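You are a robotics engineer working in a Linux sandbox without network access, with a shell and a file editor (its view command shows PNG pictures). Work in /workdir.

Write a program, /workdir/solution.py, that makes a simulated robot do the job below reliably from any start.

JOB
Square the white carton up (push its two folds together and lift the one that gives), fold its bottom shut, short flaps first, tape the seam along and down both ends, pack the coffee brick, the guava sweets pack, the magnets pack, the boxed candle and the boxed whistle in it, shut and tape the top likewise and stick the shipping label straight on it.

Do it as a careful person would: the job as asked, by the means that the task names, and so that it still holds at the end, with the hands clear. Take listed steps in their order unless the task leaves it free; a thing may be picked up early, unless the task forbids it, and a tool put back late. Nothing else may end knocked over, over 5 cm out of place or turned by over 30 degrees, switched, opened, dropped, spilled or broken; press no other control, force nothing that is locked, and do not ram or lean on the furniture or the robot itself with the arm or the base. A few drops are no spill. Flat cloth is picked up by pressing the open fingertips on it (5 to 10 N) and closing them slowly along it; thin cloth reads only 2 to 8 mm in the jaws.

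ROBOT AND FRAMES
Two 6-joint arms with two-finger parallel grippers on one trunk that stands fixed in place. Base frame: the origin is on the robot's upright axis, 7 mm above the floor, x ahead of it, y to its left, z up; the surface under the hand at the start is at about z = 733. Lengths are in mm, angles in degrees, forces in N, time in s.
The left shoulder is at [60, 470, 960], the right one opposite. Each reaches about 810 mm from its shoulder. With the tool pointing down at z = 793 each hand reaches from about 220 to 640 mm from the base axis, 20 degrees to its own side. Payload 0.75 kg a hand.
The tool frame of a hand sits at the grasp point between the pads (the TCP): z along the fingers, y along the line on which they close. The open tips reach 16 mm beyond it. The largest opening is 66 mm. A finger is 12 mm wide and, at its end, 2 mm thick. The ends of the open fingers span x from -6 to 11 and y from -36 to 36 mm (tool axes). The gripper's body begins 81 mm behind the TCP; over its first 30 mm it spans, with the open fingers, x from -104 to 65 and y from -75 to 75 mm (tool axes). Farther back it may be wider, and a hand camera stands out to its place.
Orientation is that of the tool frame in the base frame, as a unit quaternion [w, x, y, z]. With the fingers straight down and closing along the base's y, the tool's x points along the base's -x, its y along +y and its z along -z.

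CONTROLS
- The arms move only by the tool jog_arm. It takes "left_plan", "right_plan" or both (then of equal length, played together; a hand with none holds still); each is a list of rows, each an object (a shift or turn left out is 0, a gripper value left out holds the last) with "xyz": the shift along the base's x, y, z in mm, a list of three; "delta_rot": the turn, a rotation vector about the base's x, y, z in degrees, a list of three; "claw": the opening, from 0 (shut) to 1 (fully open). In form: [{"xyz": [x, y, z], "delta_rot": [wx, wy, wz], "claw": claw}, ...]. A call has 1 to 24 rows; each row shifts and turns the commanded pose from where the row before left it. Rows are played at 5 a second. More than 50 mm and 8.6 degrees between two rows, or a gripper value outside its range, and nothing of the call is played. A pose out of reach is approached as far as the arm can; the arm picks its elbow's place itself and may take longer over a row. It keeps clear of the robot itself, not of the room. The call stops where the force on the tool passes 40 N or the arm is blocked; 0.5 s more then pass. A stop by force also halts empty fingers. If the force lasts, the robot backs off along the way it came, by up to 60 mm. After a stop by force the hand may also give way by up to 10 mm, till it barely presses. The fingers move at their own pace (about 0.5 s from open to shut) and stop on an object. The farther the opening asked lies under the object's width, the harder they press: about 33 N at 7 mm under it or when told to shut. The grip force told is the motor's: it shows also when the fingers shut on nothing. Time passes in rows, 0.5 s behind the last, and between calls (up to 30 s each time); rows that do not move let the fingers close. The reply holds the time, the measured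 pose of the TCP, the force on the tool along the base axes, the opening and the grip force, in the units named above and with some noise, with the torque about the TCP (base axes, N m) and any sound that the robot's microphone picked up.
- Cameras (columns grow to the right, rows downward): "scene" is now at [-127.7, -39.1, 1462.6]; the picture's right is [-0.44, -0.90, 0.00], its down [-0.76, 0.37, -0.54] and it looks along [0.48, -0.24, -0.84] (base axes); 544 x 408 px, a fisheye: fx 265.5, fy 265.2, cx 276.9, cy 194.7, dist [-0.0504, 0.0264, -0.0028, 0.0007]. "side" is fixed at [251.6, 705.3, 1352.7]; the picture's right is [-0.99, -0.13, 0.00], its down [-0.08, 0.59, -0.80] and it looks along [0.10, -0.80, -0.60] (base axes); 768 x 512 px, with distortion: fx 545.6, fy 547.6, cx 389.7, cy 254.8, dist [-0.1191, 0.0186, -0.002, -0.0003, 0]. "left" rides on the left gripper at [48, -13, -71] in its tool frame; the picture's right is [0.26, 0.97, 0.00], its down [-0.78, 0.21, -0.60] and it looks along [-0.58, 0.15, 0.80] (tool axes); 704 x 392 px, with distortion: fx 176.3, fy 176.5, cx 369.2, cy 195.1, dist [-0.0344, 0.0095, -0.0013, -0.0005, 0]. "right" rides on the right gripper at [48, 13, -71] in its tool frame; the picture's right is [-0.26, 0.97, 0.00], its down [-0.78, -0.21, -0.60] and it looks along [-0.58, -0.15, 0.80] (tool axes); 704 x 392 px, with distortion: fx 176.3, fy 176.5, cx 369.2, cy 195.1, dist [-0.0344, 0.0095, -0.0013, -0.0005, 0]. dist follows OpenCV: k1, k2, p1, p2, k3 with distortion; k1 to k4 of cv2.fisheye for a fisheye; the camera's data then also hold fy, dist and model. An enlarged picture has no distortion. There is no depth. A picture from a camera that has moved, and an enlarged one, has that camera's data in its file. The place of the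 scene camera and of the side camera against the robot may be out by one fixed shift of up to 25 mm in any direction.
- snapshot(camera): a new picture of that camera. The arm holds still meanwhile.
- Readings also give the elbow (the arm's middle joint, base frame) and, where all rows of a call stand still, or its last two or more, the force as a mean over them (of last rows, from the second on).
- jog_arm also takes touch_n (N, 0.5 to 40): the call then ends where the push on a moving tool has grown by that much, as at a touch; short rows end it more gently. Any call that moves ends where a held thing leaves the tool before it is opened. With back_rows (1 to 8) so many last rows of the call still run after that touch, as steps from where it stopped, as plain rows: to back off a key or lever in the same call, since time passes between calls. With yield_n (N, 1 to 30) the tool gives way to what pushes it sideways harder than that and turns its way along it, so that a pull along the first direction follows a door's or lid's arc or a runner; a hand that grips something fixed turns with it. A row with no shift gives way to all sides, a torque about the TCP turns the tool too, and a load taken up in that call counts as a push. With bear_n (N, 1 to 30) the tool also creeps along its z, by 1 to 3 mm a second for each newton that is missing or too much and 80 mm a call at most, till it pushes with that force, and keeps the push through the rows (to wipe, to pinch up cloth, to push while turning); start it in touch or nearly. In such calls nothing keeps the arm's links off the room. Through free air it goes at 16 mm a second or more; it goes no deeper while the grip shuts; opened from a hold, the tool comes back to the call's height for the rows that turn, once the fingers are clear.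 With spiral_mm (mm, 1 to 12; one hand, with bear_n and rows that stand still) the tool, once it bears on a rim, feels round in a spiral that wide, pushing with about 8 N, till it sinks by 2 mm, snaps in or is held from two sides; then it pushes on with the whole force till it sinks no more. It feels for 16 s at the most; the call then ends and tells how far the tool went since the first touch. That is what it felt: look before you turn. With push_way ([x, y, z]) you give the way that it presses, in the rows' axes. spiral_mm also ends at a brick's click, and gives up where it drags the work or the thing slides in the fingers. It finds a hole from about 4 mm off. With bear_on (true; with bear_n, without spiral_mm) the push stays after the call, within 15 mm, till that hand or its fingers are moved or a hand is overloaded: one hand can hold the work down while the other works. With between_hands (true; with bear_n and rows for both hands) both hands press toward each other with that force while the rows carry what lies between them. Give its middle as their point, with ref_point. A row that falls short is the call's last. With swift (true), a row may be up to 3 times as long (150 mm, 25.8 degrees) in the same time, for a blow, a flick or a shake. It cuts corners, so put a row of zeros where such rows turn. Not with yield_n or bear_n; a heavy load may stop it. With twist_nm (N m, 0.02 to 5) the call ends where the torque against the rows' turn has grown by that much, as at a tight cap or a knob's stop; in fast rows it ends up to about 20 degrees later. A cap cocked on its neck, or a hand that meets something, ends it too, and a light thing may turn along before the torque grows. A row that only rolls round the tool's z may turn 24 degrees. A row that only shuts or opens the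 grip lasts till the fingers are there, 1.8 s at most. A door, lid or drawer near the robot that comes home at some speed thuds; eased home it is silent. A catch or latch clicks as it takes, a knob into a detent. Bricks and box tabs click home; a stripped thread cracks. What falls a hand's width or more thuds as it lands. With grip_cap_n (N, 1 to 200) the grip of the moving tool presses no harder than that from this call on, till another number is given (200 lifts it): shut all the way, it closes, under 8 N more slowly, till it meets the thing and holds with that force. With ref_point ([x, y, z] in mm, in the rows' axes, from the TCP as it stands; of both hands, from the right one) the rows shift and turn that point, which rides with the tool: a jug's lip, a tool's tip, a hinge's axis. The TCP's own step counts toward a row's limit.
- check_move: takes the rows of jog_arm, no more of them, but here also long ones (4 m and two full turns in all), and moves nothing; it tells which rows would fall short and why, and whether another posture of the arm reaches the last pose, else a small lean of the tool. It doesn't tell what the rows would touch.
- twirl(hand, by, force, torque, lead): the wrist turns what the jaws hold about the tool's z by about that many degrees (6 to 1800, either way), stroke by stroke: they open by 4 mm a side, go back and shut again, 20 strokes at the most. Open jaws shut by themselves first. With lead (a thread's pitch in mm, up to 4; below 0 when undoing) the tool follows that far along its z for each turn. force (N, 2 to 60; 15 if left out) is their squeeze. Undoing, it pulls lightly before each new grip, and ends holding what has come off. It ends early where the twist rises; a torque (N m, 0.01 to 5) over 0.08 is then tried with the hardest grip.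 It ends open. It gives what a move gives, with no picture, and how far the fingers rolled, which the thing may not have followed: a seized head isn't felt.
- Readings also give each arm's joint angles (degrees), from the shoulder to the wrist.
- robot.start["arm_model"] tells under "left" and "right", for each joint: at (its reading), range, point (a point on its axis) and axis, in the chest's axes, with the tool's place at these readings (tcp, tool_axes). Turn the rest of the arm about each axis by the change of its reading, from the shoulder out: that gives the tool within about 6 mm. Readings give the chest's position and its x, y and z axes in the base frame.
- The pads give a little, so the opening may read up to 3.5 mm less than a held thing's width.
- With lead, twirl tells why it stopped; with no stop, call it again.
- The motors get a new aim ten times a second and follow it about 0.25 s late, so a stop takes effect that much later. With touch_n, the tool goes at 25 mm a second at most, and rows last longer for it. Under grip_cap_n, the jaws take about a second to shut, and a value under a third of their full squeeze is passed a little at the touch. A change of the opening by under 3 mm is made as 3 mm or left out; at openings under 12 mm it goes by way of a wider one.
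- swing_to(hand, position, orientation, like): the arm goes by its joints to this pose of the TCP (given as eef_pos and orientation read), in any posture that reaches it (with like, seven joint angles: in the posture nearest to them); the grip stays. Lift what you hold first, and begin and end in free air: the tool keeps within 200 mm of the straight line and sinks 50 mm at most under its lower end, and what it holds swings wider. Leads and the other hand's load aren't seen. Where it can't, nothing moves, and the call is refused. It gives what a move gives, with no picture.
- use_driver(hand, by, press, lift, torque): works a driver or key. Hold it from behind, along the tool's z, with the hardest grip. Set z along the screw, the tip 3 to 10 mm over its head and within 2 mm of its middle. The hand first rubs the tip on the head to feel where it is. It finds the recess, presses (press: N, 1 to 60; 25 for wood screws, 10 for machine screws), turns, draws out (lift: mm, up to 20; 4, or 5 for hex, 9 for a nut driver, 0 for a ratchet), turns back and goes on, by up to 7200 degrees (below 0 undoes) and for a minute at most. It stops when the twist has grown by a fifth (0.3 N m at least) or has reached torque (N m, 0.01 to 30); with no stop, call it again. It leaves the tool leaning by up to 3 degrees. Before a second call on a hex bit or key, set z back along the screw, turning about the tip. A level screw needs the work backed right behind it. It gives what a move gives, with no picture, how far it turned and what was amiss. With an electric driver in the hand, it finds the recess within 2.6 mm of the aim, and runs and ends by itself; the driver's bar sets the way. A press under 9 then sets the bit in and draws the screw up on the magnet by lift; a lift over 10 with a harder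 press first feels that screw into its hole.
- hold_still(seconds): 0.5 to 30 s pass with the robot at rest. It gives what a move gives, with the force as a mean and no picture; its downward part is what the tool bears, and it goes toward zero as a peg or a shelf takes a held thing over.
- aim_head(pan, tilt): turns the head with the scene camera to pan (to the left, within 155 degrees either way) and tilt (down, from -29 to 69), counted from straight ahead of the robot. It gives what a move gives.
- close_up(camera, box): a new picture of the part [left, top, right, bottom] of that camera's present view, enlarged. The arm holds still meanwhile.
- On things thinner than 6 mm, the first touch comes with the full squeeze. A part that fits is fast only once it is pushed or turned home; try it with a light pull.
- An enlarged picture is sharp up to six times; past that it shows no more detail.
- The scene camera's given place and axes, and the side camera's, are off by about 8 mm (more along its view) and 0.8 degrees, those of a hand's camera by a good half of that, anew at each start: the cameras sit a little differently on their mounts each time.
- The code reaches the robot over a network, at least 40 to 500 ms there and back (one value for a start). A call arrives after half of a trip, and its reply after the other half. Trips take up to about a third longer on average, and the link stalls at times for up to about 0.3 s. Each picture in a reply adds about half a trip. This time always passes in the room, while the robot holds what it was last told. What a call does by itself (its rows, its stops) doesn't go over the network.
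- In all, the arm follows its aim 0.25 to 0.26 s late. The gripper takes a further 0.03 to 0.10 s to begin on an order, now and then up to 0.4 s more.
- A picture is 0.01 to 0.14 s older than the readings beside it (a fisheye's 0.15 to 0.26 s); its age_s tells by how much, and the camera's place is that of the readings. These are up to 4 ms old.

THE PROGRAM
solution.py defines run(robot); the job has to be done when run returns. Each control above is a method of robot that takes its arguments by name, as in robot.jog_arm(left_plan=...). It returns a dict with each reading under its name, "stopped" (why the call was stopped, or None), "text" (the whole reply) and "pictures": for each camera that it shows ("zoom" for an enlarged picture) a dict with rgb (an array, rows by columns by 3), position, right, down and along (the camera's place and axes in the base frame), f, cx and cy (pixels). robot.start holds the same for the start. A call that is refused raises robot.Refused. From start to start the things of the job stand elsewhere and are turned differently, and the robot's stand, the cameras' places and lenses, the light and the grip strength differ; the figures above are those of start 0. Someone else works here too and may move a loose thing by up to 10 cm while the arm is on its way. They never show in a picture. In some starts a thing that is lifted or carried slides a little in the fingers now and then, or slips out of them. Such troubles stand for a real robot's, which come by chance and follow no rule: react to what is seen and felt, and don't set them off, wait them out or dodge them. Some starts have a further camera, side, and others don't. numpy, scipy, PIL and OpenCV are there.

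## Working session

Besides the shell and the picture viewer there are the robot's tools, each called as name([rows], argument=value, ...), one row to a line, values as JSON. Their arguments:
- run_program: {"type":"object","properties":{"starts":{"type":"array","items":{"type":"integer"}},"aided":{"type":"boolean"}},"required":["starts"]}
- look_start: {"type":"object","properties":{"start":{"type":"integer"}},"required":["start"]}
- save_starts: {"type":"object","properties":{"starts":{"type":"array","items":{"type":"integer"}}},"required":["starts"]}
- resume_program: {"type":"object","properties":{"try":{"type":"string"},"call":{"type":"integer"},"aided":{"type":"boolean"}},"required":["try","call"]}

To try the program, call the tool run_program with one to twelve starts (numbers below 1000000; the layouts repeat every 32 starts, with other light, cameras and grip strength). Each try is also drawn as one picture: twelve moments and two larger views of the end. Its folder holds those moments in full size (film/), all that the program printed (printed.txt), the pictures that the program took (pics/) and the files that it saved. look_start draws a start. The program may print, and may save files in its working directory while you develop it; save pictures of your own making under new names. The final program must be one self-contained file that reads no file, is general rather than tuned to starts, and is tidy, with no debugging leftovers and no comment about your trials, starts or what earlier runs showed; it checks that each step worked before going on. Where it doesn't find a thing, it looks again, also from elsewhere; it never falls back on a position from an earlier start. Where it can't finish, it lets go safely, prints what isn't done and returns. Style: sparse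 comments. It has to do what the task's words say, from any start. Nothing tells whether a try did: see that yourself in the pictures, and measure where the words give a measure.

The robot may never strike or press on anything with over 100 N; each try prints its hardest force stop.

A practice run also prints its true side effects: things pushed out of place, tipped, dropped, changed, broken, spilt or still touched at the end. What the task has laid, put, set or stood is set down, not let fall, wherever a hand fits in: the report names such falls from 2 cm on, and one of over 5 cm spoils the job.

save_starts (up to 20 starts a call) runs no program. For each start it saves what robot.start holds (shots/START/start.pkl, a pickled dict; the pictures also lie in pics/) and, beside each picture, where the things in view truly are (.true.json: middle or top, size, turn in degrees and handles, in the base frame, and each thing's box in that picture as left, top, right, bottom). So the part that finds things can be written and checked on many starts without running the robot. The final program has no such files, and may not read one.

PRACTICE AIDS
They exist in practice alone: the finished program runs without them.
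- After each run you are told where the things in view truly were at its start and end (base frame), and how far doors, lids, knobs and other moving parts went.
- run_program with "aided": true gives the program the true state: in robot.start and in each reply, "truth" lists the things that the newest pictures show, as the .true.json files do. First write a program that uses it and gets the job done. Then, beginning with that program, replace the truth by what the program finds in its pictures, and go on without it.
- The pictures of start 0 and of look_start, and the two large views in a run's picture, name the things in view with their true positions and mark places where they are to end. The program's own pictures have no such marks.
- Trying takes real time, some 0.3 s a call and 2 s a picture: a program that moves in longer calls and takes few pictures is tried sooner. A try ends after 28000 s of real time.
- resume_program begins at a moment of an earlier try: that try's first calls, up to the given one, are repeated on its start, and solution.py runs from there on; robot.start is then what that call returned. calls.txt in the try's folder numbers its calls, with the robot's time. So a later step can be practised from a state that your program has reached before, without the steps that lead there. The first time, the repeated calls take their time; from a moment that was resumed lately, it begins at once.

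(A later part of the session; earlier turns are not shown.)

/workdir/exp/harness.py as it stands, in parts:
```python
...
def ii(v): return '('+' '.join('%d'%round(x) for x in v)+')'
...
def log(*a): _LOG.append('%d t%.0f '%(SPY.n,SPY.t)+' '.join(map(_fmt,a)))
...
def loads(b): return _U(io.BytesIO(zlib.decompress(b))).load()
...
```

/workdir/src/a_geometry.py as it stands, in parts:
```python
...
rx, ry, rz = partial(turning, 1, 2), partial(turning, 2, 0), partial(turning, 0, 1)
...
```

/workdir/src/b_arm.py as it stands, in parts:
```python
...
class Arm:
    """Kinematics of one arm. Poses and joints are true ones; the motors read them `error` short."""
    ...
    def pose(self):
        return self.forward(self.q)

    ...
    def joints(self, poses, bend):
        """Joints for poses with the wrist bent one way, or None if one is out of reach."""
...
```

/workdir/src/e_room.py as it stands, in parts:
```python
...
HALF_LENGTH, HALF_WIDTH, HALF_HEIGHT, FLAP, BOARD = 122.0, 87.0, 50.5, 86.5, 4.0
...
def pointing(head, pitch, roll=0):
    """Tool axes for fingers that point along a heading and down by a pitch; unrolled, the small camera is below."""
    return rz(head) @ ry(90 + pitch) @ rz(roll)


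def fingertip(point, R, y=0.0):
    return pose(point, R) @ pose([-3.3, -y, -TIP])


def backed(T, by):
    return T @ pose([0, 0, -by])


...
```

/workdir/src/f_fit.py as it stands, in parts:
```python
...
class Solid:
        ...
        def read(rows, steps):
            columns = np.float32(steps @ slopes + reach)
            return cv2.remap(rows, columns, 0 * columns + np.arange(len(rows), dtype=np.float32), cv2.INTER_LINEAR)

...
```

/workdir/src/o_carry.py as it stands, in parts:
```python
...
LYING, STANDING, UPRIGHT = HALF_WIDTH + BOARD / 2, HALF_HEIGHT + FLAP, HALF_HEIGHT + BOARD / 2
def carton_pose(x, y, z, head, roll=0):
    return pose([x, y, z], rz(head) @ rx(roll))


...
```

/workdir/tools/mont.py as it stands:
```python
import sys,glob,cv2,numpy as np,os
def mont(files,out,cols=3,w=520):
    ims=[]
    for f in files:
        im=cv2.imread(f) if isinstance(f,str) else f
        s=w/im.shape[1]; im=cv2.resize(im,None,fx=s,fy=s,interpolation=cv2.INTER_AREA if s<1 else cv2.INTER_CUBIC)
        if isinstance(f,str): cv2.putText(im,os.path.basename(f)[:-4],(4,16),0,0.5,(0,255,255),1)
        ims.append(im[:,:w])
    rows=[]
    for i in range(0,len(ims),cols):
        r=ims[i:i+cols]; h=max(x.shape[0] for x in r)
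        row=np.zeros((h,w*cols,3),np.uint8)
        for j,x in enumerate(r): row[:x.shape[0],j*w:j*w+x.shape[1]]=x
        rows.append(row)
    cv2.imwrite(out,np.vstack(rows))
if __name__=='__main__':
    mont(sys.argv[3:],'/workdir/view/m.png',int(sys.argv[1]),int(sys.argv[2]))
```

View /workdir/view/m.png

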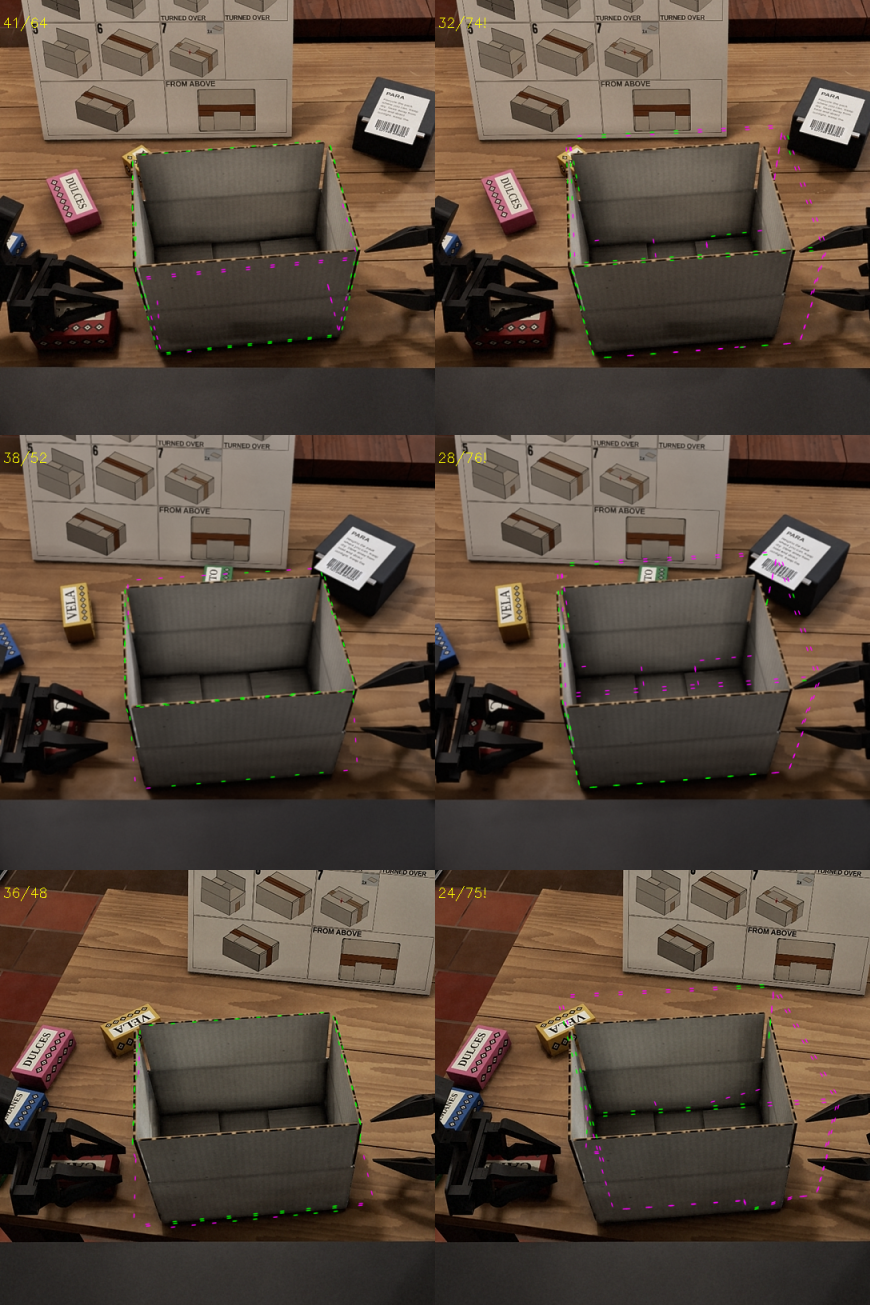

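```bash
cd /workdir && for s in 76:165:270 78:165:210 84:85:135 88:110:145 86:105:145; do IFS=: read a b c <<< "$s"; echo "== $a"; awk -v b=$b -v c=$c '$1>=b && $1<=c' runs/093_start$a/log.txt | grep -E "see_carton|TROUBLE|TEXT|plan" | cut -c1-170; done; cat src/n_square.py
```

```text
== 76
172 t290 see_carton 45/46 at (365 -7 53) err (-1 -3 -1 0) skew 88 (0 0 0 0) W2 B[0 - 0 0] T[0 - 0 0]
172 t290 plan slide [('left', 14, ((378, 20, 74), np.float64(136.0), 270, -10)), ('right', 15, ((378, 20, 74), np.float64(-136.0), 0, 10))]
173 t296 TEXT ['left hand out of reach, approached as far as the arm can: row 22 (row 22: the arm would meet the other arm; short by 3.0 mm and 0.0 degrees)']
173 t296 TROUBLE a move was out of reach open_carton:2409>bring:1726>slide_carton:1714>fly:1273>travel:822>move:324
176 t300 TEXT ['left hand out of reach, approached as far as the arm can: row 1 (row 1: the arm would meet the other arm; short by 30.0 mm and 2.0 degrees)']
177 t301 TEXT ['left hand out of reach, approached as far as the arm can: row 1 (row 1: the arm would meet the other arm; short by 40.0 mm and 3.0 degrees)']
180 t304 see_carton 47/50 at (369 -2 54) err (3 2 -1 0) skew 88 (0 0 0 0) W2 B[0 - 0 0] T[0 - 0 0]
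182 t310 see_carton 53/55 at (365 -7 54) err (-1 -2 -1 0) skew 88 (0 0 0 0) W2? B[0? - 0? 0?] T[0? - 0? 0?]
189 t310 plan slide [('left', 14, ((378, 20, 74), np.float64(136.0), 270, -10)), ('right', 14, ((378, 20, 74), np.float64(-136.0), 315, 10))]
191 t320 see_carton 40/46 at (369 -2 54) err (3 2 0 0) skew 88 (0 0 0 0) W2 B[0 - 0? 0?] T[0 0 0 0]
198 t330 see_carton 41/52 at (373 15 76) err (0 -3 -1 0) skew 88 (0 0 0 0) W2 B[0 0 0? 0] T[0 0? 0 0]
200 t335 see_carton 52/61 at (373 15 76) err (0 -3 0 0) skew 88 (0 0 0 0) W2 B[0 0 0 0?] T[0 0? 0 0]
224 t376 see_carton 75/81 at (395 86 76) err (0 -2 0 0) skew -1 (0 1 1 1) W92 B[0 0 0? 0] T[0 0 0? 0?]
230 t394 see_carton 72/84 at (396 86 76) err (1 -2 0 0) skew -1 (45 0 1 0) W92 B[46 0 0? 0] T[0? 0 0? 0]
232 t397 see_carton 78/89 at (399 91 76) err (1 -2 0 0) skew 5 (44 -1 1 0) W86 B[45 0 0? 0] T[0? 0 0? 0]
236 t408 see_carton 81/91 at (398 91 76) err (0 -2 0 0) skew 5 (44 -1 1 -1) W86 B[45 0 0? 0?] T[0 0 0 0?]
242 t421 see_carton 84/98 at (395 -115 114) err (1 -2 1 2) skew 7 (43 -3 1 2) W85 B[45 0 0? 0?] T[0 0 1? 0?]
250 t444 see_carton 79/93 at (396 -115 114) err (2 -2 1 2) skew 7 (43 -4 1 2) W85 B[45 0 -2 0] T[0 0? 1? 0?]
258 t463 see_carton 57/63 at (399 -106 115) err (2 -1 1 2) skew 4 (94 -2 100 2) W88 B[93 99 0 0] T[0? 0? 1? 2]
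261 t472 TROUBLE the right arm does not reach shut_flaps:2423>fold_flaps:1822>fly:1792>fly:1271
267 t480 see_carton 34/99! FAILED
== 78
170 t294 see_carton 75/77 at (390 -91 77) err (0 -2 1 0) skew 2 (41 0 1 1) W88 B[43 0 0? 0] T[0? 0 0? 0]
172 t297 see_carton 79/80 at (393 -90 78) err (0 0 0 0) skew 5 (41 -1 1 -1) W85 B[43 0 0? 0] T[0? 0 0? 0]
176 t308 see_carton 81/81 at (392 -90 78) err (0 -1 0 0) skew 5 (41 -2 1 -2) W85 B[43 0 -2 0?] T[0 0 0? 0?]
186 t325 see_carton 94/101 at (365 -144 111) err (1 -1 1 1) skew 8 (42 -4 -1 1) W84 B[43 0 -2? 0] T[0 0 0? 0?]
190 t339 see_carton 91/98 at (365 -144 111) err (1 -1 1 2) skew 8 (41 -4 -1 1) W84 B[43 0 -3 0] T[0 0? 1? 0?]
198 t358 see_carton 61/62 at (364 -136 112) err (2 -1 1 0) skew 4 (96 -2 103 1) W88 B[93 101 0 0] T[0? 0? 1? 1]
201 t367 TROUBLE the right arm does not reach shut_flaps:2423>fold_flaps:1822>fly:1792>fly:1271
207 t376 see_carton 27/100! FAILED
== 84
86 t160 see_carton 70/80 at (383 33 78) err (0 -1 0 0) skew -1 (0 1 -1 0) W92 B[0 0 0? 0?] T[0 0 0? 0]
94 t182 see_carton 76/81 at (383 32 77) err (0 -2 0 0) skew -1 (43 0 -1 0) W92 B[44 0 0? 0] T[0? 0 0? 0]
96 t185 see_carton 79/83 at (385 35 77) err (1 -2 -1 0) skew 5 (42 -1 1 -1) W85 B[44 0 0? 0] T[0? 0 0? 0]
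100 t196 see_carton 79/82 at (384 35 78) err (0 -2 0 0) skew 5 (42 -1 1 -1) W85 B[44 0 -1 0?] T[0 0 0? 0?]
110 t213 see_carton 71/80 at (360 -93 123) err (2 0 0 -1) skew -7 (2 0 1 2) W84 B[43 0 -1? 0?] T[0 2 1 0?]
110 t213 TROUBLE the carton did not turn with the hands set_carton_up:2415>stand_up:1616>carry:1610
116 t226 see_carton 72/79 at (360 -93 123) err (2 0 0 -1) skew -8 (2 0 1 3) W84 B[43 0 -3 0?] T[0 2 1? 0?]
121 t240 see_carton 73/79 at (360 -93 123) err (8 -10 -14 -5) skew -7 (3 -1 1 4) W84 B[43? 0? -3? 0?] T[0? 2 1 1?]
128 t240 plan slide [('left', 12, ((366, -40, 78), np.float64(80.0), 180, -10)), ('right', 13, ((366, -40, 78), np.float64(-100.0), 180, 10))]
131 t255 see_carton 66/74 at (361 -94 123) err (3 -1 0 -1) skew -6 (2 -1 1 4) W84 B[43 0 -3 0?] T[0 2 1 1?]
== 88
115 t227 see_carton 73/79 at (409 8 86) err (0 -3 1 0) skew 2 (42 1 2 0) W88 B[43 0 0? 0] T[0? 0 0? 0]
117 t230 see_carton 67/80 at (409 7 86) err (1 -3 -1 0) skew 5 (41 0 2 -1) W85 B[43 0 0? 0] T[0? 0 0? 0]
121 t240 see_carton 66/83 at (408 8 86) err (0 -1 0 0) skew 4 (42 0 2 -3) W85 B[43 0 -2 0?] T[0 0 0? 0?]
131 t258 see_carton 96/106 at (333 -139 117) err (2 -1 1 1) skew 9 (41 -5 1 2) W83 B[43 0 -2? 0?] T[0 0 0? 0?]
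138 t283 see_carton 62/69 at (334 -137 116) err (3 0 1 1) skew 8 (40 -6 1 2) W83 B[43 0 -4 0] T[0? 0 1? 0?]
142 t291 TEXT ["right hand out of reach, approached as far as the arm can: row 1 (row 1: the arm can't take that pose from this posture; short by 0.0 mm and 3.0 degrees)"
142 t291 TROUBLE a move was out of reach shut_flaps:2420>bring:1726>drag_open_carton:1655>move:324
== 86
108 t208 see_carton 51/59 at (397 -140 79) err (1 -3 1 0) skew 88 (0 0 0 0) W2 B[0 0 0? 0] T[0 0 0? 0?]
110 t212 see_carton 58/69 at (396 -140 79) err (0 -3 1 0) skew 88 (0 0 0 0) W2 B[0 0 0? 0?] T[0 0 0? 0]
136 t260 see_carton 15/74! FAILED
136 t260 TROUBLE the carton is not to be seen open_carton:2410>square_up:1521>see_carton:1336
142 t269 see_carton 24/77! FAILED
# ---------------------------------------------------------------- squaring the carton up

FLAT = 88.0


def ground_frame(C, skew):
    """The middle of the wall that a lying carton rests on: x away from the robot, y to the left."""
    return C @ pose(hinge(1, 1, skew)[:3, 3] * [1, 1, 0] + BOARD / 2 * Y, np.stack([-Z, X, -Y], 1))


def fold_pin(y, z, lean=26):
    """The shut left fingers at the left fold."""
    return pose([0, y, z], rx(-lean) @ rz(-90) @ DOWN) @ pose([1.5, 0, -TIP])


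def fold_hook(y, z):
    """The outer finger of the open right hand."""
    return fingertip([0, y, z], rx(22) @ DOWN, -33)


def tip_on_fold(angle):
    return fold_hook(-120 - 174 * cos(angle), 3.5 + 174 * sin(angle))


def astride_fold(angle, off=0):
    return fold_hook(-124 - off - 174 * cos(angle) + np.interp(angle, [2, 70, 90], [22, 7, 0]), max(4, 174 * sin(angle) - 19))


def lock_push(head, pitch, roll, height, fold, off=0):
    """The shut left fingers on the left bottom flap of the lying carton."""
    point = apply(inv(ground_frame(np.eye(4), 0)), on_flap(0, fold, (off, -height, 72)))
    return fingertip(point, pointing(-head - (95 - fold) / 95 * (80 - head) / 2, pitch, roll))


LOCK_CHOICES = (40, 55, 70), (5, 20, 35), (-90, -60, -30, 0, 30, 60, 90), (-55, -25, 15)


def square_up(job):
    """Opens the flat carton, and creases its left bottom flap, which then keeps it square."""
    body, (left, right) = job.body, job.body.arms
    F = ground_frame(job.carton, job.skew)

    def pressure(angle, force):
        return force * F[:3, :3] @ vec(0, cos(angle), -sin(angle))

    def swing_up(way, start, end, rows, force):
        angles = np.linspace(start, end, rows)
        forces = [pressure(a * (0.415 if way is tip_on_fold else 1), force) for a in angles]
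        strokes = [stroke(right, [F @ way(a) for a in angles], push=[pushing(f, (3, -33, TIP)) for f in forces])]
        pins = [fold_pin(120, pin_height + np.interp(a, [78, 88], [0, 26]), np.interp(a, [45, 75, 88], [26, 35, 52])) for a in angles]
        strokes.append(stroke(left, [F @ T for T in pins], push=[pushing(f * [-1, -1, 0] - (10 if end < 20 else 4) * Z) for f in forces]))
        body.play(*strokes)
        trace_square(job, F, end, tips())

    def tips():
        return apply(inv(F) @ left.pose, [-1.5, 0, TIP]), apply(inv(F) @ right.pose, [3.3, -33, TIP])

    job.fly((left, [F @ fold_pin(132, 60), F @ fold_pin(116, 0)], 0),
            (right, [F @ T for T in (fold_hook(-325, 60 + 174 * cos(job.skew)), tip_on_fold(2), tip_on_fold(70), astride_fold(97))], OPENING))
    F = ground_frame(job.see_carton(), job.skew)
    body.lines((left, F @ fold_pin(134, 20)), (right, F @ fold_hook(-303, 18)), step=12)
    body.lines((left, F @ fold_pin(134, 7)), (right, F @ fold_hook(-303, 5)), step=4)
    body.touch_down(left, right)
    pin, hook = tips()
    F, pin_height = shifted(F, (hook[2] - 0.7) * Z), pin[2] - hook[2] + 0.7
    log("touch", pin[2], hook[2])
    body.lines((left, F @ fold_pin(134, pin_height)), (right, F @ fold_hook(-303, 8.5)), step=3, learn=False)
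    body.settle(right, within=1)
    F = F @ pose([0, tips()[1][1] + 294, 0])
    body.line(left, F @ fold_pin(116, pin_height), step=4, push=pushing(pressure(0, -7) - 5 * Z))
    if job.skew > 75:
        for stage in (1.6, 1.6, 2, 17), (1.6, 14, 6, 17), (14, 35, 6, 10):
            swing_up(tip_on_fold, *stage)
        if norm(np.subtract(*tips())) < 381:
            raise Failed("the carton's fold slipped off the finger")
        swing_up(tip_on_fold, 35, 72, 8, 6)
        down = zip(np.linspace(70, 15, 10), np.linspace(0, -20, 10))
        body.play(stroke(right, [F @ shifted(tip_on_fold(angle), off * Y) for angle, off in down]), learn=False)
        body.line(right, F @ astride_fold(14, 45), F @ astride_fold(12, 25), step=8)
    body.line(right, F @ astride_fold(12), step=5, learn=False)
    for stage in (12, 45, 10, 3), (45, 68, 7, 4), (68, 97, 11, 12), (97, 92, 3, 18):
        swing_up(astride_fold, *stage)
    body.line(left, F @ fold_pin(140, 45, 52), F @ fold_pin(185, 110, 40))
    job.carton, job.skew = F @ inv(ground_frame(np.eye(4), 0)), 0
    F = ground_frame(job.see_carton(), job.skew)
    if abs(job.skew) > 7:
        raise Failed("the carton did not come square")
    for _ in range(3):
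        if job.upper[0] < 40:
            lock_square(job)
    body.line(right, F @ shifted(astride_fold(91), vec(0, -10, 15)), F @ shifted(astride_fold(91), vec(0, -40, 60)), step=10)
    job.see_carton()
    if abs(job.skew) > 12:
        raise Failed("the carton did not stay square")


def lock_square(job):
    body, left = job.body, job.body.left
    F, boxes = ground_frame(job.carton, job.skew), carton_boxes(job.carton)
    choice, q = easiest(left, lambda *c: [F @ lock_push(*c, *at) for at in ((0, 30), (0,), (45,), (90,))], LOCK_CHOICES,
                        job.room("carton") + boxes[:1] + boxes[2:], 0)
    job.fly((left, q, 0))
    body.line(left, F @ lock_push(*choice, 0, 10))
    body.play(stroke(left, [F @ lock_push(*choice, fold) for fold in np.linspace(0, 90, 22)]), learn=False)
    trace_flaps(job, "lock")
    body.play(stroke(left, [F @ lock_push(*choice, fold, off) for fold, off in np.linspace((86, 8), (0, 30), 16)]), learn=False)
    job.upper[0] = 42
    job.see_carton()
```

```bash
cd /workdir && awk '$1>=131 && $1<=142' runs/093_start88/log.txt | grep easiest | cut -c1-200; python3 - <<'EOF'
import pickle
for r,a,b in (('093_start88',139,142),('093_start76',260,261),('093_start78',200,201)):
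  for n,k,d,kw in pickle.load(open(f'/workdir/runs/{r}/trace.pkl','rb')):
    if a<=n<=b and 'right_joint angles' in d: print(r,n,d['right_joint angles'],d['right_gripper_width'])
exec(open('/workdir/tools/load.py').read())
for s in (76,78,88,84):
    st,T=loads(open(glob.glob(f'/workdir/runs/093_start{s}/ck_survey*')[0],'rb').read()); print(s,st[0].right.error,st[1].places,st[1].table)
EOF
V=1 N=1 python3 tools/carry.py 093_start84; ls runs/093_start84/film runs/093_start84/o_01[01]*; grep -h "^[0-9]* t[0-9]* tape " runs/093_start{77,82,85}/log.txt
```

```text
132 t264 easiest left (100, 45, 180) 10.84 (79 15 83 -17 40 24) 
132 t264 easiest right (100, 58, 0) 14.34 (14 28 69 56 97 -103) 
093_start88 139 [14.0, 28.7, 0.0, 75.3, 59.6, 91.8, -108.1] 50.2
093_start88 140 [13.8, 28.7, 0.0, 75.4, 59.6, 91.0, -109.3] 3.2
093_start88 141 [13.1, 29.3, 0.0, 74.7, 60.5, 87.8, -108.2] 2.6
093_start88 142 [13.2, 29.3, 0.0, 74.7, 61.3, 87.9, -107.1] 49.8
093_start76 260 [28.2, 23.1, 0.0, 63.8, 33.4, 80.7, 4.6] 66.0
093_start76 261 [28.1, 23.1, 0.0, 63.7, 33.4, 80.8, 4.6] 66.0
093_start78 200 [29.3, 13.4, 0.0, 78.4, 26.0, 75.5, 6.8] 66.0
093_start78 201 [29.3, 13.3, 0.0, 78.2, 26.0, 75.9, 6.8] 66.0
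76 [ 1.29  0.48 -0.56 -4.75  1.51  2.11] {'squaring': (378, 20, 74), 'work': (395, -110, 112.28571428571429), 'packing': (335, 15.0, 97)} 748.2153413980287
78 [-1.25  0.02 -0.02  2.9   1.54 -1.78] {'squaring': (366, -160, 78), 'work': (365, -140, 108.0), 'packing': (335, 15.0, 97)} 743.2897184288225
88 [ 0.03 -0.02  0.12 -1.71  0.04  0.34] {'squaring': (404, -60, 86), 'work': (365, -130, 109.42857142857143), 'packing': (335, 15.0, 97)} 745.4001469602409
84 [-1.54 -0.35  0.72  2.92 -0.49 -3.7 ] {'squaring': (366, -40, 78), 'work': (335, -110, 112.28571428571429), 'packing': (335, 15.0, 97)} 737.3343424619965
84 97 60 105 12 FAIL 7:d254 F1/3 p7/8  [384.8, 43.6, 740.2] y-102.3 t1 | 24:d249 F9/2 p2/1  [252.9, -135.7, 967.2] y-65.3 t105 | 9:d252 F8/5 p1/1  [309.1, -114.0, 950.2] y-59.3 t149
runs/093_start84/o_0100_0.jpg
runs/093_start84/o_0110_0.jpg
runs/093_start84/o_0116_0.jpg

runs/093_start84/film:
00_0s.png
01_24s.png
02_57s.png
03_84s.png
04_114s.png
05_144s.png
06_182s.png
07_232s.png
08_289s.png
09_363s.png
10_455s.png
11_549s.png
281 t658 tape (37 39 40 41 41 40 0 0 11 14) (29 30 33 31 26 34 0 0 48 48) (44 44 43 41 39 38 51 5 0 0)
411 t923 tape (36 39 39 41 41 40 0 0 10 13) (29 30 31 26 20 37 0 0 48 49) (44 44 43 40 39 37 50 51 0 0)
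780 t1708 tape (36 38 39 41 40 39 0 0 24 28) (27 31 33 28 22 35 0 0 45 36) (45 45 43 41 40 37 50 49 0 0)
235 t463 tape (22 29 35 38 40 40 0 0 0 0) (0 0 0 0 0 0 0 0 0 0) (0 0 0 0 0 0 51 50 0 0)
350 t687 tape (23 30 35 38 39 40 0 0 3 0) (0 0 0 0 0 0 0 0 0 1) (44 44 44 0 0 0 51 51 0 0)
465 t909 tape (22 29 35 38 39 40 0 0 14 13) (22 21 27 17 18 26 0 0 48 48) (44 44 44 0 0 0 50 50 0 0)
873 t1723 tape (21 29 35 37 39 40 0 0 18 27) (2 0 4 26 39 43 0 0 43 34) (38 39 33 31 30 28 51 50 0 0)
235 t508 tape (31 35 38 39 40 40 0 0 3 0) (0 0 0 0 0 0 0 0 -1 0) (44 45 44 42 0 0 51 52 0 0)
350 t754 tape (30 35 39 39 40 40 0 0 4 0) (28 29 28 23 20 36 0 0 0 0) (44 45 44 42 0 0 51 51 0 0)
459 t993 tape (30 35 38 39 40 40 0 0 10 12) (28 29 28 23 18 35 0 0 51 51) (44 45 44 42 0 0 51 51 0 0)
```

```bash
cd /workdir && awk '$1>=138 && $1<=240' runs/093_start88/log.txt | grep -E "see_carton|TROUBLE|TEXT|easiest" | cut -c1-330; python3 - <<'EOF'
import pickle,numpy as np
for r,a,b in (('093_start88',139,143),):
  for n,k,d,kw in pickle.load(open(f'/workdir/runs/{r}/trace.pkl','rb')):
    if a<=n<=b and 'right_plan' in kw: print(n,d['right_eef_pos'],d['right_force'],[(np.round(x.get('xyz',0),1).tolist(),np.round(x.get('delta_rot',0),1).tolist()) for x in kw['right_plan']][-4:])
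EOF
grep -h "can't take that" runs/09[0-3]*/log.txt | cut -c1-200 | head
```

```text
138 t283 see_carton 62/69 at (334 -137 116) err (3 0 1 1) skew 8 (40 -6 1 2) W83 B[43 0 -4 0] T[0? 0 1? 0?]
142 t291 TEXT ["right hand out of reach, approached as far as the arm can: row 1 (row 1: the arm can't take that pose from this posture; short by 0.0 mm and 3.0 degrees)"]
142 t291 TROUBLE a move was out of reach shut_flaps:2420>bring:1726>drag_open_carton:1655>move:324
148 t300 see_carton 85/93 at (367 -163 105) err (2 -1 1 2) skew 9 (41 -5 0 4) W83 B[43 -1 -4 1] T[0? 0 1? 0?]
150 t306 see_carton 87/95 at (368 -163 105) err (3 -1 1 2) skew 9 (41 -5 0 4) W83 B[43 -1 -4 1] T[0? 0 1? 0?]
179 t306 easiest left (100, 45, 180) 13.77 (69 17 79 6 39 -9) 
179 t306 easiest right (100, 58, 180) 14.01 (7 24 77 57 91 76) 
182 t331 see_carton 75/82 at (368 -163 105) err (3 -1 1 2) skew 8 (41 -5 0 5) W83 B[43 -1 -4 1] T[0? 0 1? 0?]
186 t339 TEXT ["right hand out of reach, approached as far as the arm can: row 1 (row 1: the arm can't take that pose from this posture; short by 0.0 mm and 4.0 degrees)"]
186 t339 TROUBLE a move was out of reach shut_flaps:2420>bring:1726>drag_open_carton:1655>move:324
192 t348 see_carton 56/102 at (367 -164 104) err (13 -10 -10 -3) skew 7 (53 -8 0 1) W81 B[42 -2 -6 1] T[1? -1 1? 3?]
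194 t355 see_carton 77/90 at (374 -161 100) err (3 -2 1 2) skew 11 (40 -8 0 4) W81 B[42 -1 -6 1] T[1? -1 1? 3?]
222 t355 easiest left (100, 45, 180) 13.81 (65 16 80 16 40 -22) 
222 t355 easiest right (100, 58, 180) 14.05 (6 20 83 58 87 76) 
225 t379 see_carton 82/95 at (374 -161 100) err (3 -2 1 2) skew 11 (41 -8 0 4) W81 B[42 -1 -6 1] T[1? -1 1? 3?]
231 t389 see_carton 75/86 at (356 -153 107) err (4 -1 1 1) skew 10 (40 -8 1 4) W80 B[42 0 -6 0] T[1? -1? 1? 6]
231 t389 easiest left (100, 45, 180) 14.94 (71 15 82 1 38 -2) 
231 t389 easiest right (100, 58, 180) 14.88 (9 24 77 57 91 76) 
233 t392 see_carton 74/83 at (356 -153 108) err (4 -1 1 1) skew 11 (40 -8 1 5) W80 B[42 0 -6 0] T[1? -1 1? 6?]
237 t400 TEXT ["right hand out of reach, approached as far as the arm can: row 1 (row 1: the arm can't take that pose from this posture; short by 0.0 mm and 4.0 degrees)"]
237 t400 TROUBLE a move was out of reach shut_flaps:2420>bring:1726>drag_open_carton:1655>move:324
139 [461.6, -192.9, 1025.9] [5.8, 1.0, 20.1] [([0.6, -0.4, -10.1], [-0.0, 0.0, -0.2]), ([0.6, -0.4, -10.1], [-0.0, 0.0, -0.2]), ([0.6, -0.4, -10.1], [-0.0, 0.0, -0.2]), ([0.0, 0.0, 0.0], [0.0, 0.0, 0.0])]
140 [464.6, -193.0, 1024.7] [7.8, 4.3, 27.1] [([0.0, 0.0, 0.0], [0.0, 0.0, 0.0]), ([0.0, 0.0, 0.0], [0.0, 0.0, 0.0]), ([0.0, 0.0, 0.0], [0.0, 0.0, 0.0]), ([0.0, 0.0, 0.0], [0.0, 0.0, 0.0])]
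141 [481.7, -193.3, 1022.6] [-5.2, 4.9, 16.2] [([4.6, -1.3, 0.1], [0.0, 0.0, -1.3]), ([4.6, -1.3, 0.1], [0.0, 0.0, -1.3]), ([4.5, -1.3, 0.1], [0.0, 0.0, -1.3]), ([0.0, 0.0, 0.0], [0.0, 0.0, 0.0])]
142 [481.5, -191.5, 1025.8] [2.1, 0.8, 4.4] [([0.0, 0.0, 0.0], [0.0, 0.0, 0.0]), ([0.0, 0.0, 0.0], [0.0, 0.0, 0.0]), ([0.0, 0.0, 0.0], [0.0, 0.0, 0.0]), ([0.0, 0.0, 0.0], [0.0, 0.0, 0.0])]
142 t291 TEXT ["right hand out of reach, approached as far as the arm can: row 1 (row 1: the arm can't take that pose from this posture; short by 0.0 mm and 3.0 degrees)"]
186 t339 TEXT ["right hand out of reach, approached as far as the arm can: row 1 (row 1: the arm can't take that pose from this posture; short by 0.0 mm and 4.0 degrees)"]
237 t400 TEXT ["right hand out of reach, approached as far as the arm can: row 1 (row 1: the arm can't take that pose from this posture; short by 0.0 mm and 4.0 degrees)"]
280 t447 TEXT ["right hand out of reach, approached as far as the arm can: row 1 (row 1: the arm can't take that pose from this posture; short by 0.0 mm and 4.0 degrees)"]
323 t496 TEXT ["right hand out of reach, approached as far as the arm can: row 1 (row 1: the arm can't take that pose from this posture; short by 0.0 mm and 4.0 degrees)"]
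```

```bash
cd /workdir && cat > /tmp/b.py <<'EOF'
exec(open('/workdir/tools/load.py').read())
st,T=loads(open(glob.glob(f'/workdir/runs/093_start78/ck_survey*')[0],'rb').read()); b,job,_=st; R=b.right
def pinch(side,fold,back=0,beyond=0,pitch=10):
    crease = pose([0, side * HALF_WIDTH, HALF_HEIGHT], rx(side * fold))
    return backed(crease @ fingertip([side * 88, 0, 60 + beyond], pointing(90 + 90 * side, pitch)), back)
C=carton_pose(364,-136,job.table+STANDING,112)
allows=Arm.allows; Arm.allows=lambda s,q:True
for p in (10,25,40):
  for a in ((0,20,45),(0,70,0),(0,0,0),(35,0,0),(70,0,0),(70,70,0)): print(p,a,[ii(R.joints([C@pinch(-1,*a,p)],bd)[0]) for bd in (1,-1)])
EOF
python3 /tmp/b.py
```

```text
10 (0, 20, 45) ['(8 36 72 76 100 -110)', '(8 36 72 -104 -100 70)']
10 (0, 70, 0) ['(3 41 69 73 104 -114)', '(3 41 69 -107 -104 66)']
10 (0, 0, 0) ['(10 38 77 76 96 -117)', '(10 38 77 -104 -96 63)']
10 (35, 0, 0) ['(9 31 95 79 91 -162)', '(9 31 95 -101 -91 18)']
10 (70, 0, 0) ['(7 32 105 84 91 153)', '(7 32 105 -96 -91 -27)']
10 (70, 70, 0) ['(-2 33 102 77 98 154)', '(-2 33 102 -103 -98 -26)']
25 (0, 20, 45) ['(10 32 67 63 97 -103)', '(10 32 67 -117 -97 77)']
25 (0, 70, 0) ['(5 35 66 62 100 -107)', '(5 35 66 -118 -100 73)']
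25 (0, 0, 0) ['(12 34 74 63 91 -110)', '(12 34 74 -117 -91 70)']
25 (35, 0, 0) ['(10 21 102 74 77 -158)', '(10 21 102 -106 -77 22)']
25 (70, 0, 0) ['(8 22 118 92 77 148)', '(8 22 118 -88 -77 -32)']
25 (70, 70, 0) ['(-3 20 119 84 85 149)', '(-3 20 119 -96 -85 -31)']
40 (0, 20, 45) ['(14 29 61 50 96 -96)', '(14 29 61 -130 -96 84)']
40 (0, 70, 0) ['(10 31 61 49 98 -99)', '(10 31 61 -131 -98 81)']
40 (0, 0, 0) ['(16 30 71 50 88 -102)', '(16 30 71 -130 -88 78)']
40 (35, 0, 0) ['(14 12 107 67 61 -151)', '(14 12 107 -113 -61 29)']
40 (70, 0, 0) ['(12 13 129 105 63 143)', '(12 13 129 -75 -63 -37)']
40 (70, 70, 0) ['(-1 7 134 94 70 145)', '(-1 7 134 -86 -70 -35)']
```

```bash
cd /workdir && cat > tools/wall2.py <<'EOF'
# second wall of each taping: roller aim x,z > true x,y,z, sounds, carton shift
import sys,glob,re
for pat in sys.argv[1:]:
  for d in sorted(glob.glob('/workdir/runs/'+pat+'*')):
    out=None; h=''
    for l in open(d+'/log.txt'):
        if 'TEXT' in l and 'heard' in l: h='r'*l.count('rip')+'S'*l.count('snap')
        m=re.search(r'aim \((.*?)\) read \((.*?)\) (\S+) \((.*?)\) F \((.*?)\) ([\d.]+) \((.*?)\)',l)
        if m:
            a=list(map(int,m[1].split()))
            if a[0]==142 and a[2]==4: out=[l.split()[0]]
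            if out is not None and a[0]<150: out.append('%d>%s%s'%(a[0],m[4].replace(' ',','),h)); last=m[7]
            h=''
        if ' tape (' in l and out:
            v=[list(map(int,x.split())) for x in re.findall(r'\((.*?)\)',l)]
            print(d[-2:],out[0],'ok ' if min(max(x[k] for x in v) for k in(8,9))>6 else 'BAD',*out[1:8],'| C',last); out=None
EOF
python3 tools/wall2.py 093
```

```text
(no output)
```

```bash
cd /workdir && awk '$1>=185 && $1<=222' runs/093_start82/log.txt | cut -c1-150
```

```text
191 t353 see_carton 83/108 at (370 -125 111) err (1 0 1 1) skew 3 (90 88 90 89) W88 B[90 90 90 90] T[0 0? 1? 2?]
192 t357 aim (-161 0 -48) read (-160 -2 -49) true (-156 1 -51) F (-1 -1 0) 15.50 (-1 0 -1)
196 t360 see_held_gun 84/99 roller err (2 -3 -2) slid (-5 -1 1 -1 0 0) 15.50
197 t362 aim (-138 0 -48) read (-140 0 -46) true (-138 -1 -44) F (-2 -7 -5) 15.50 (-1 0 -1)
198 t366 TEXT ['heard: rip, rip, rip']
198 t366 aim (-128 0 -8) read (-127 2 -8) true (-135 1 -12) F (-4 0 -10) 16.50 (-1 0 -1)
200 t373 aim (-106 0 26) read (-106 1 27) true (-107 1 27) F (-2 5 -6) 15.50 (0 0 -1)
203 t375 see_held_gun 81/101 roller err (-1 -3 -1) slid (-1 -2 2 -1 0 0) 15.50
204 t376 aim (-106 0 12) read (-108 -2 14) true (-104 -2 15) F (0 0 -1) 15.50 (0 0 -1)
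205 t381 TEXT ['heard: rip, rip']
205 t381 aim (-35 0 12) read (-39 4 10) true (-36 5 11) F (-5 4 1) 15.50 (-1 0 -1)
206 t382 easiest left (130, 35, -40) 14.32 (38 40 64 57 75 -56) 
210 t395 TEXT ['heard: rip, rip, rip, rip']
211 t397 TEXT ['heard: rip']
211 t397 aim (120 0 12) read (117 2 9) true (119 1 11) F (-7 4 0) 15.50 (-2 3 -2)
213 t404 aim (140 -5 4) read (138 -5 3) true (142 -6 4) F (10 -6 -4) 15.50 (-2 3 -2)
214 t407 aim (136 -5 -16) read (130 -11 3) true (137 -6 2) F (14 -4 9) 15.50 (-1 2 -1)
215 t410 aim (133 -5 -16) read (129 -9 4) true (135 2 4) F (17 -6 10) 15.50 (-2 2 -1)
216 t413 aim (130 -5 -16) read (127 -9 4) true (135 7 2) F (13 -5 7) 15.50 (-2 2 -1)
217 t416 aim (127 -5 -16) read (127 -9 4) true (135 11 2) F (16 -4 8) 15.50 (-2 2 -1)
218 t420 aim (124 -5 -16) read (126 -10 5) true (135 13 3) F (15 -3 11) 15.50 (-2 2 -1)
219 t422 aim (121 -5 -42) read (124 -5 -41) true (135 20 -41) F (5 0 -2) 15.50 (4 -1 2)
220 t425 TEXT ['heard: snap']
220 t425 aim (121 -5 -42) read (124 -3 -48) true (140 22 -49) F (13 -3 -5) 16.20 (5 -2 3)
221 t429 aim (161 -5 70) read (162 -4 67) true (168 14 73) F (1 -1 -8) 15.50 (5 -2 3)
222 t430 easiest right (-12,) 11.98 (14 9 100 160 -78 23) 
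```

```bash
cd /workdir && sed -i 's/a\[0\]==142 and a\[2\]==4/a[0]>138 and a[1]==-5 and -15<a[2]<10/' tools/wall2.py && python3 tools/wall2.py 093; awk '$1>=225 && $1<=250' runs/093_start77/log.txt | grep -E "aim|heard|held" | cut -c1-150
```

```text
77 261 ok  140>144,-1,-6 136>137,-1,-21 133>139,1,-24r 131>138,2,-47r 129>138,5,-52r 129>141,10,-54S | C 0 0 -1
77 392 ok  140>139,-1,-5 136>139,4,-25 133>138,3,-26rr 131>137,5,-47 131>142,7,-54rS | C -1 1 0
77 760 ok  140>140,0,3 136>137,-6,-14r 134>137,-2,-44 131>136,0,-46rrr 129>137,-2,-52 129>140,0,-50S | C 0 0 -1
79 263 ok  140>143,-3,-4 136>142,3,-21 133>140,8,-22r 131>140,8,-49r 129>141,10,-55 129>144,9,-55S | C -2 3 -1
80 324 ok  140>143,-4,2 136>138,2,-17r 134>139,2,-46 131>138,5,-46 128>142,23,-48r 126>141,26,-50 126>146,27,-52S | C 1 1 1
80 664 ok  140>144,0,4 136>136,-4,-17r 134>138,2,-51 131>138,3,-51r 129>138,3,-51 129>140,5,-54S | C 0 0 -1
81 236 ok  140>142,0,-1 136>139,-1,-17r 134>138,2,-44r 132>138,4,-48r 132>140,11,-51S | C 0 1 -1
81 581 ok  140>144,-4,3 136>137,-4,-16r 134>136,-4,-44 131>136,-4,-44rrr 129>137,-2,-49 129>141,-1,-53rSS | C -1 0 -1
82 213 BAD 140>142,-6,4 136>137,-6,2 133>135,2,4 130>135,7,2 127>135,11,2 124>135,13,3 121>135,20,-41 | C 5 -2 3
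82 327 BAD 140>142,-4,8 136>137,-2,1 133>137,1,3 130>137,9,2 127>136,16,3 124>137,14,2 121>143,20,-45r | C -6 1 -1
82 443 ok  140>144,0,6 136>135,-3,3 133>134,0,2 130>134,2,2 127>134,5,1 124>134,11,2 121>134,22,-45r | C -6 -7 1
82 853 ok  140>143,-2,7 136>138,-4,-13r 134>137,-4,-43 131>137,-2,-46rr 129>137,0,-52r 129>141,0,-51S | C -1 0 0
83 224 ok  140>144,-1,-1 136>137,-2,-19r 134>136,-3,-46rr 132>135,-2,-50 132>138,1,-51S | C 4 0 3
83 496 ok  140>147,-6,-4 136>140,-8,-22 133>139,-4,-24rr 131>140,-5,-50 131>140,5,-55rrSS | C -1 1 0
85 212 BAD 140>141,-1,2 136>135,-3,3 133>135,-1,3 130>136,6,2 127>137,9,2 124>137,12,2 121>143,26,-46r | C -2 2 -1
85 327 BAD 140>143,-4,7 136>136,-8,3 133>134,-4,3 130>133,2,4 127>134,6,2 124>136,11,2 121>140,21,-44r | C -2 1 -1
85 438 ok  140>144,-7,0S 136>136,-7,3r 134>136,-9,3 131>140,8,-40rr 129>141,8,-47r 129>144,9,-47S | C -3 2 -1
86 371 ok  140>147,2,2 136>137,-1,-15r 134>136,1,-43 131>136,7,-43 128>136,12,-44 125>138,12,-46 122>138,11,-50r | C -4 -3 -1
86 715 ok  140>148,0,7 136>136,-2,-15 133>136,-3,-15 130>136,0,-16 127>136,1,-18 124>136,1,-20r 122>136,1,-47 | C 0 -1 -1
239 t545 aim (-161 0 -48) read (-159 -2 -50) true (-158 0 -55) F (-1 0 0) 15.80 (0 0 -1)
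243 t549 see_held_gun 92/105 roller err (4 -2 -3) slid (-6 -1 2 0 0 -1) 15.50
244 t552 aim (-138 0 -48) read (-139 -1 -38) true (-136 0 -35) F (-1 -6 -7) 15.50 (0 0 -1)
245 t556 TEXT ['heard: rip, rip']
245 t556 aim (-128 0 -8) read (-126 -3 5) true (-130 5 5) F (-3 -1 -7) 15.80 (0 0 -1)
247 t563 aim (-106 0 26) read (-106 -1 33) true (-107 6 35) F (-4 5 -7) 15.50 (0 0 -1)
```

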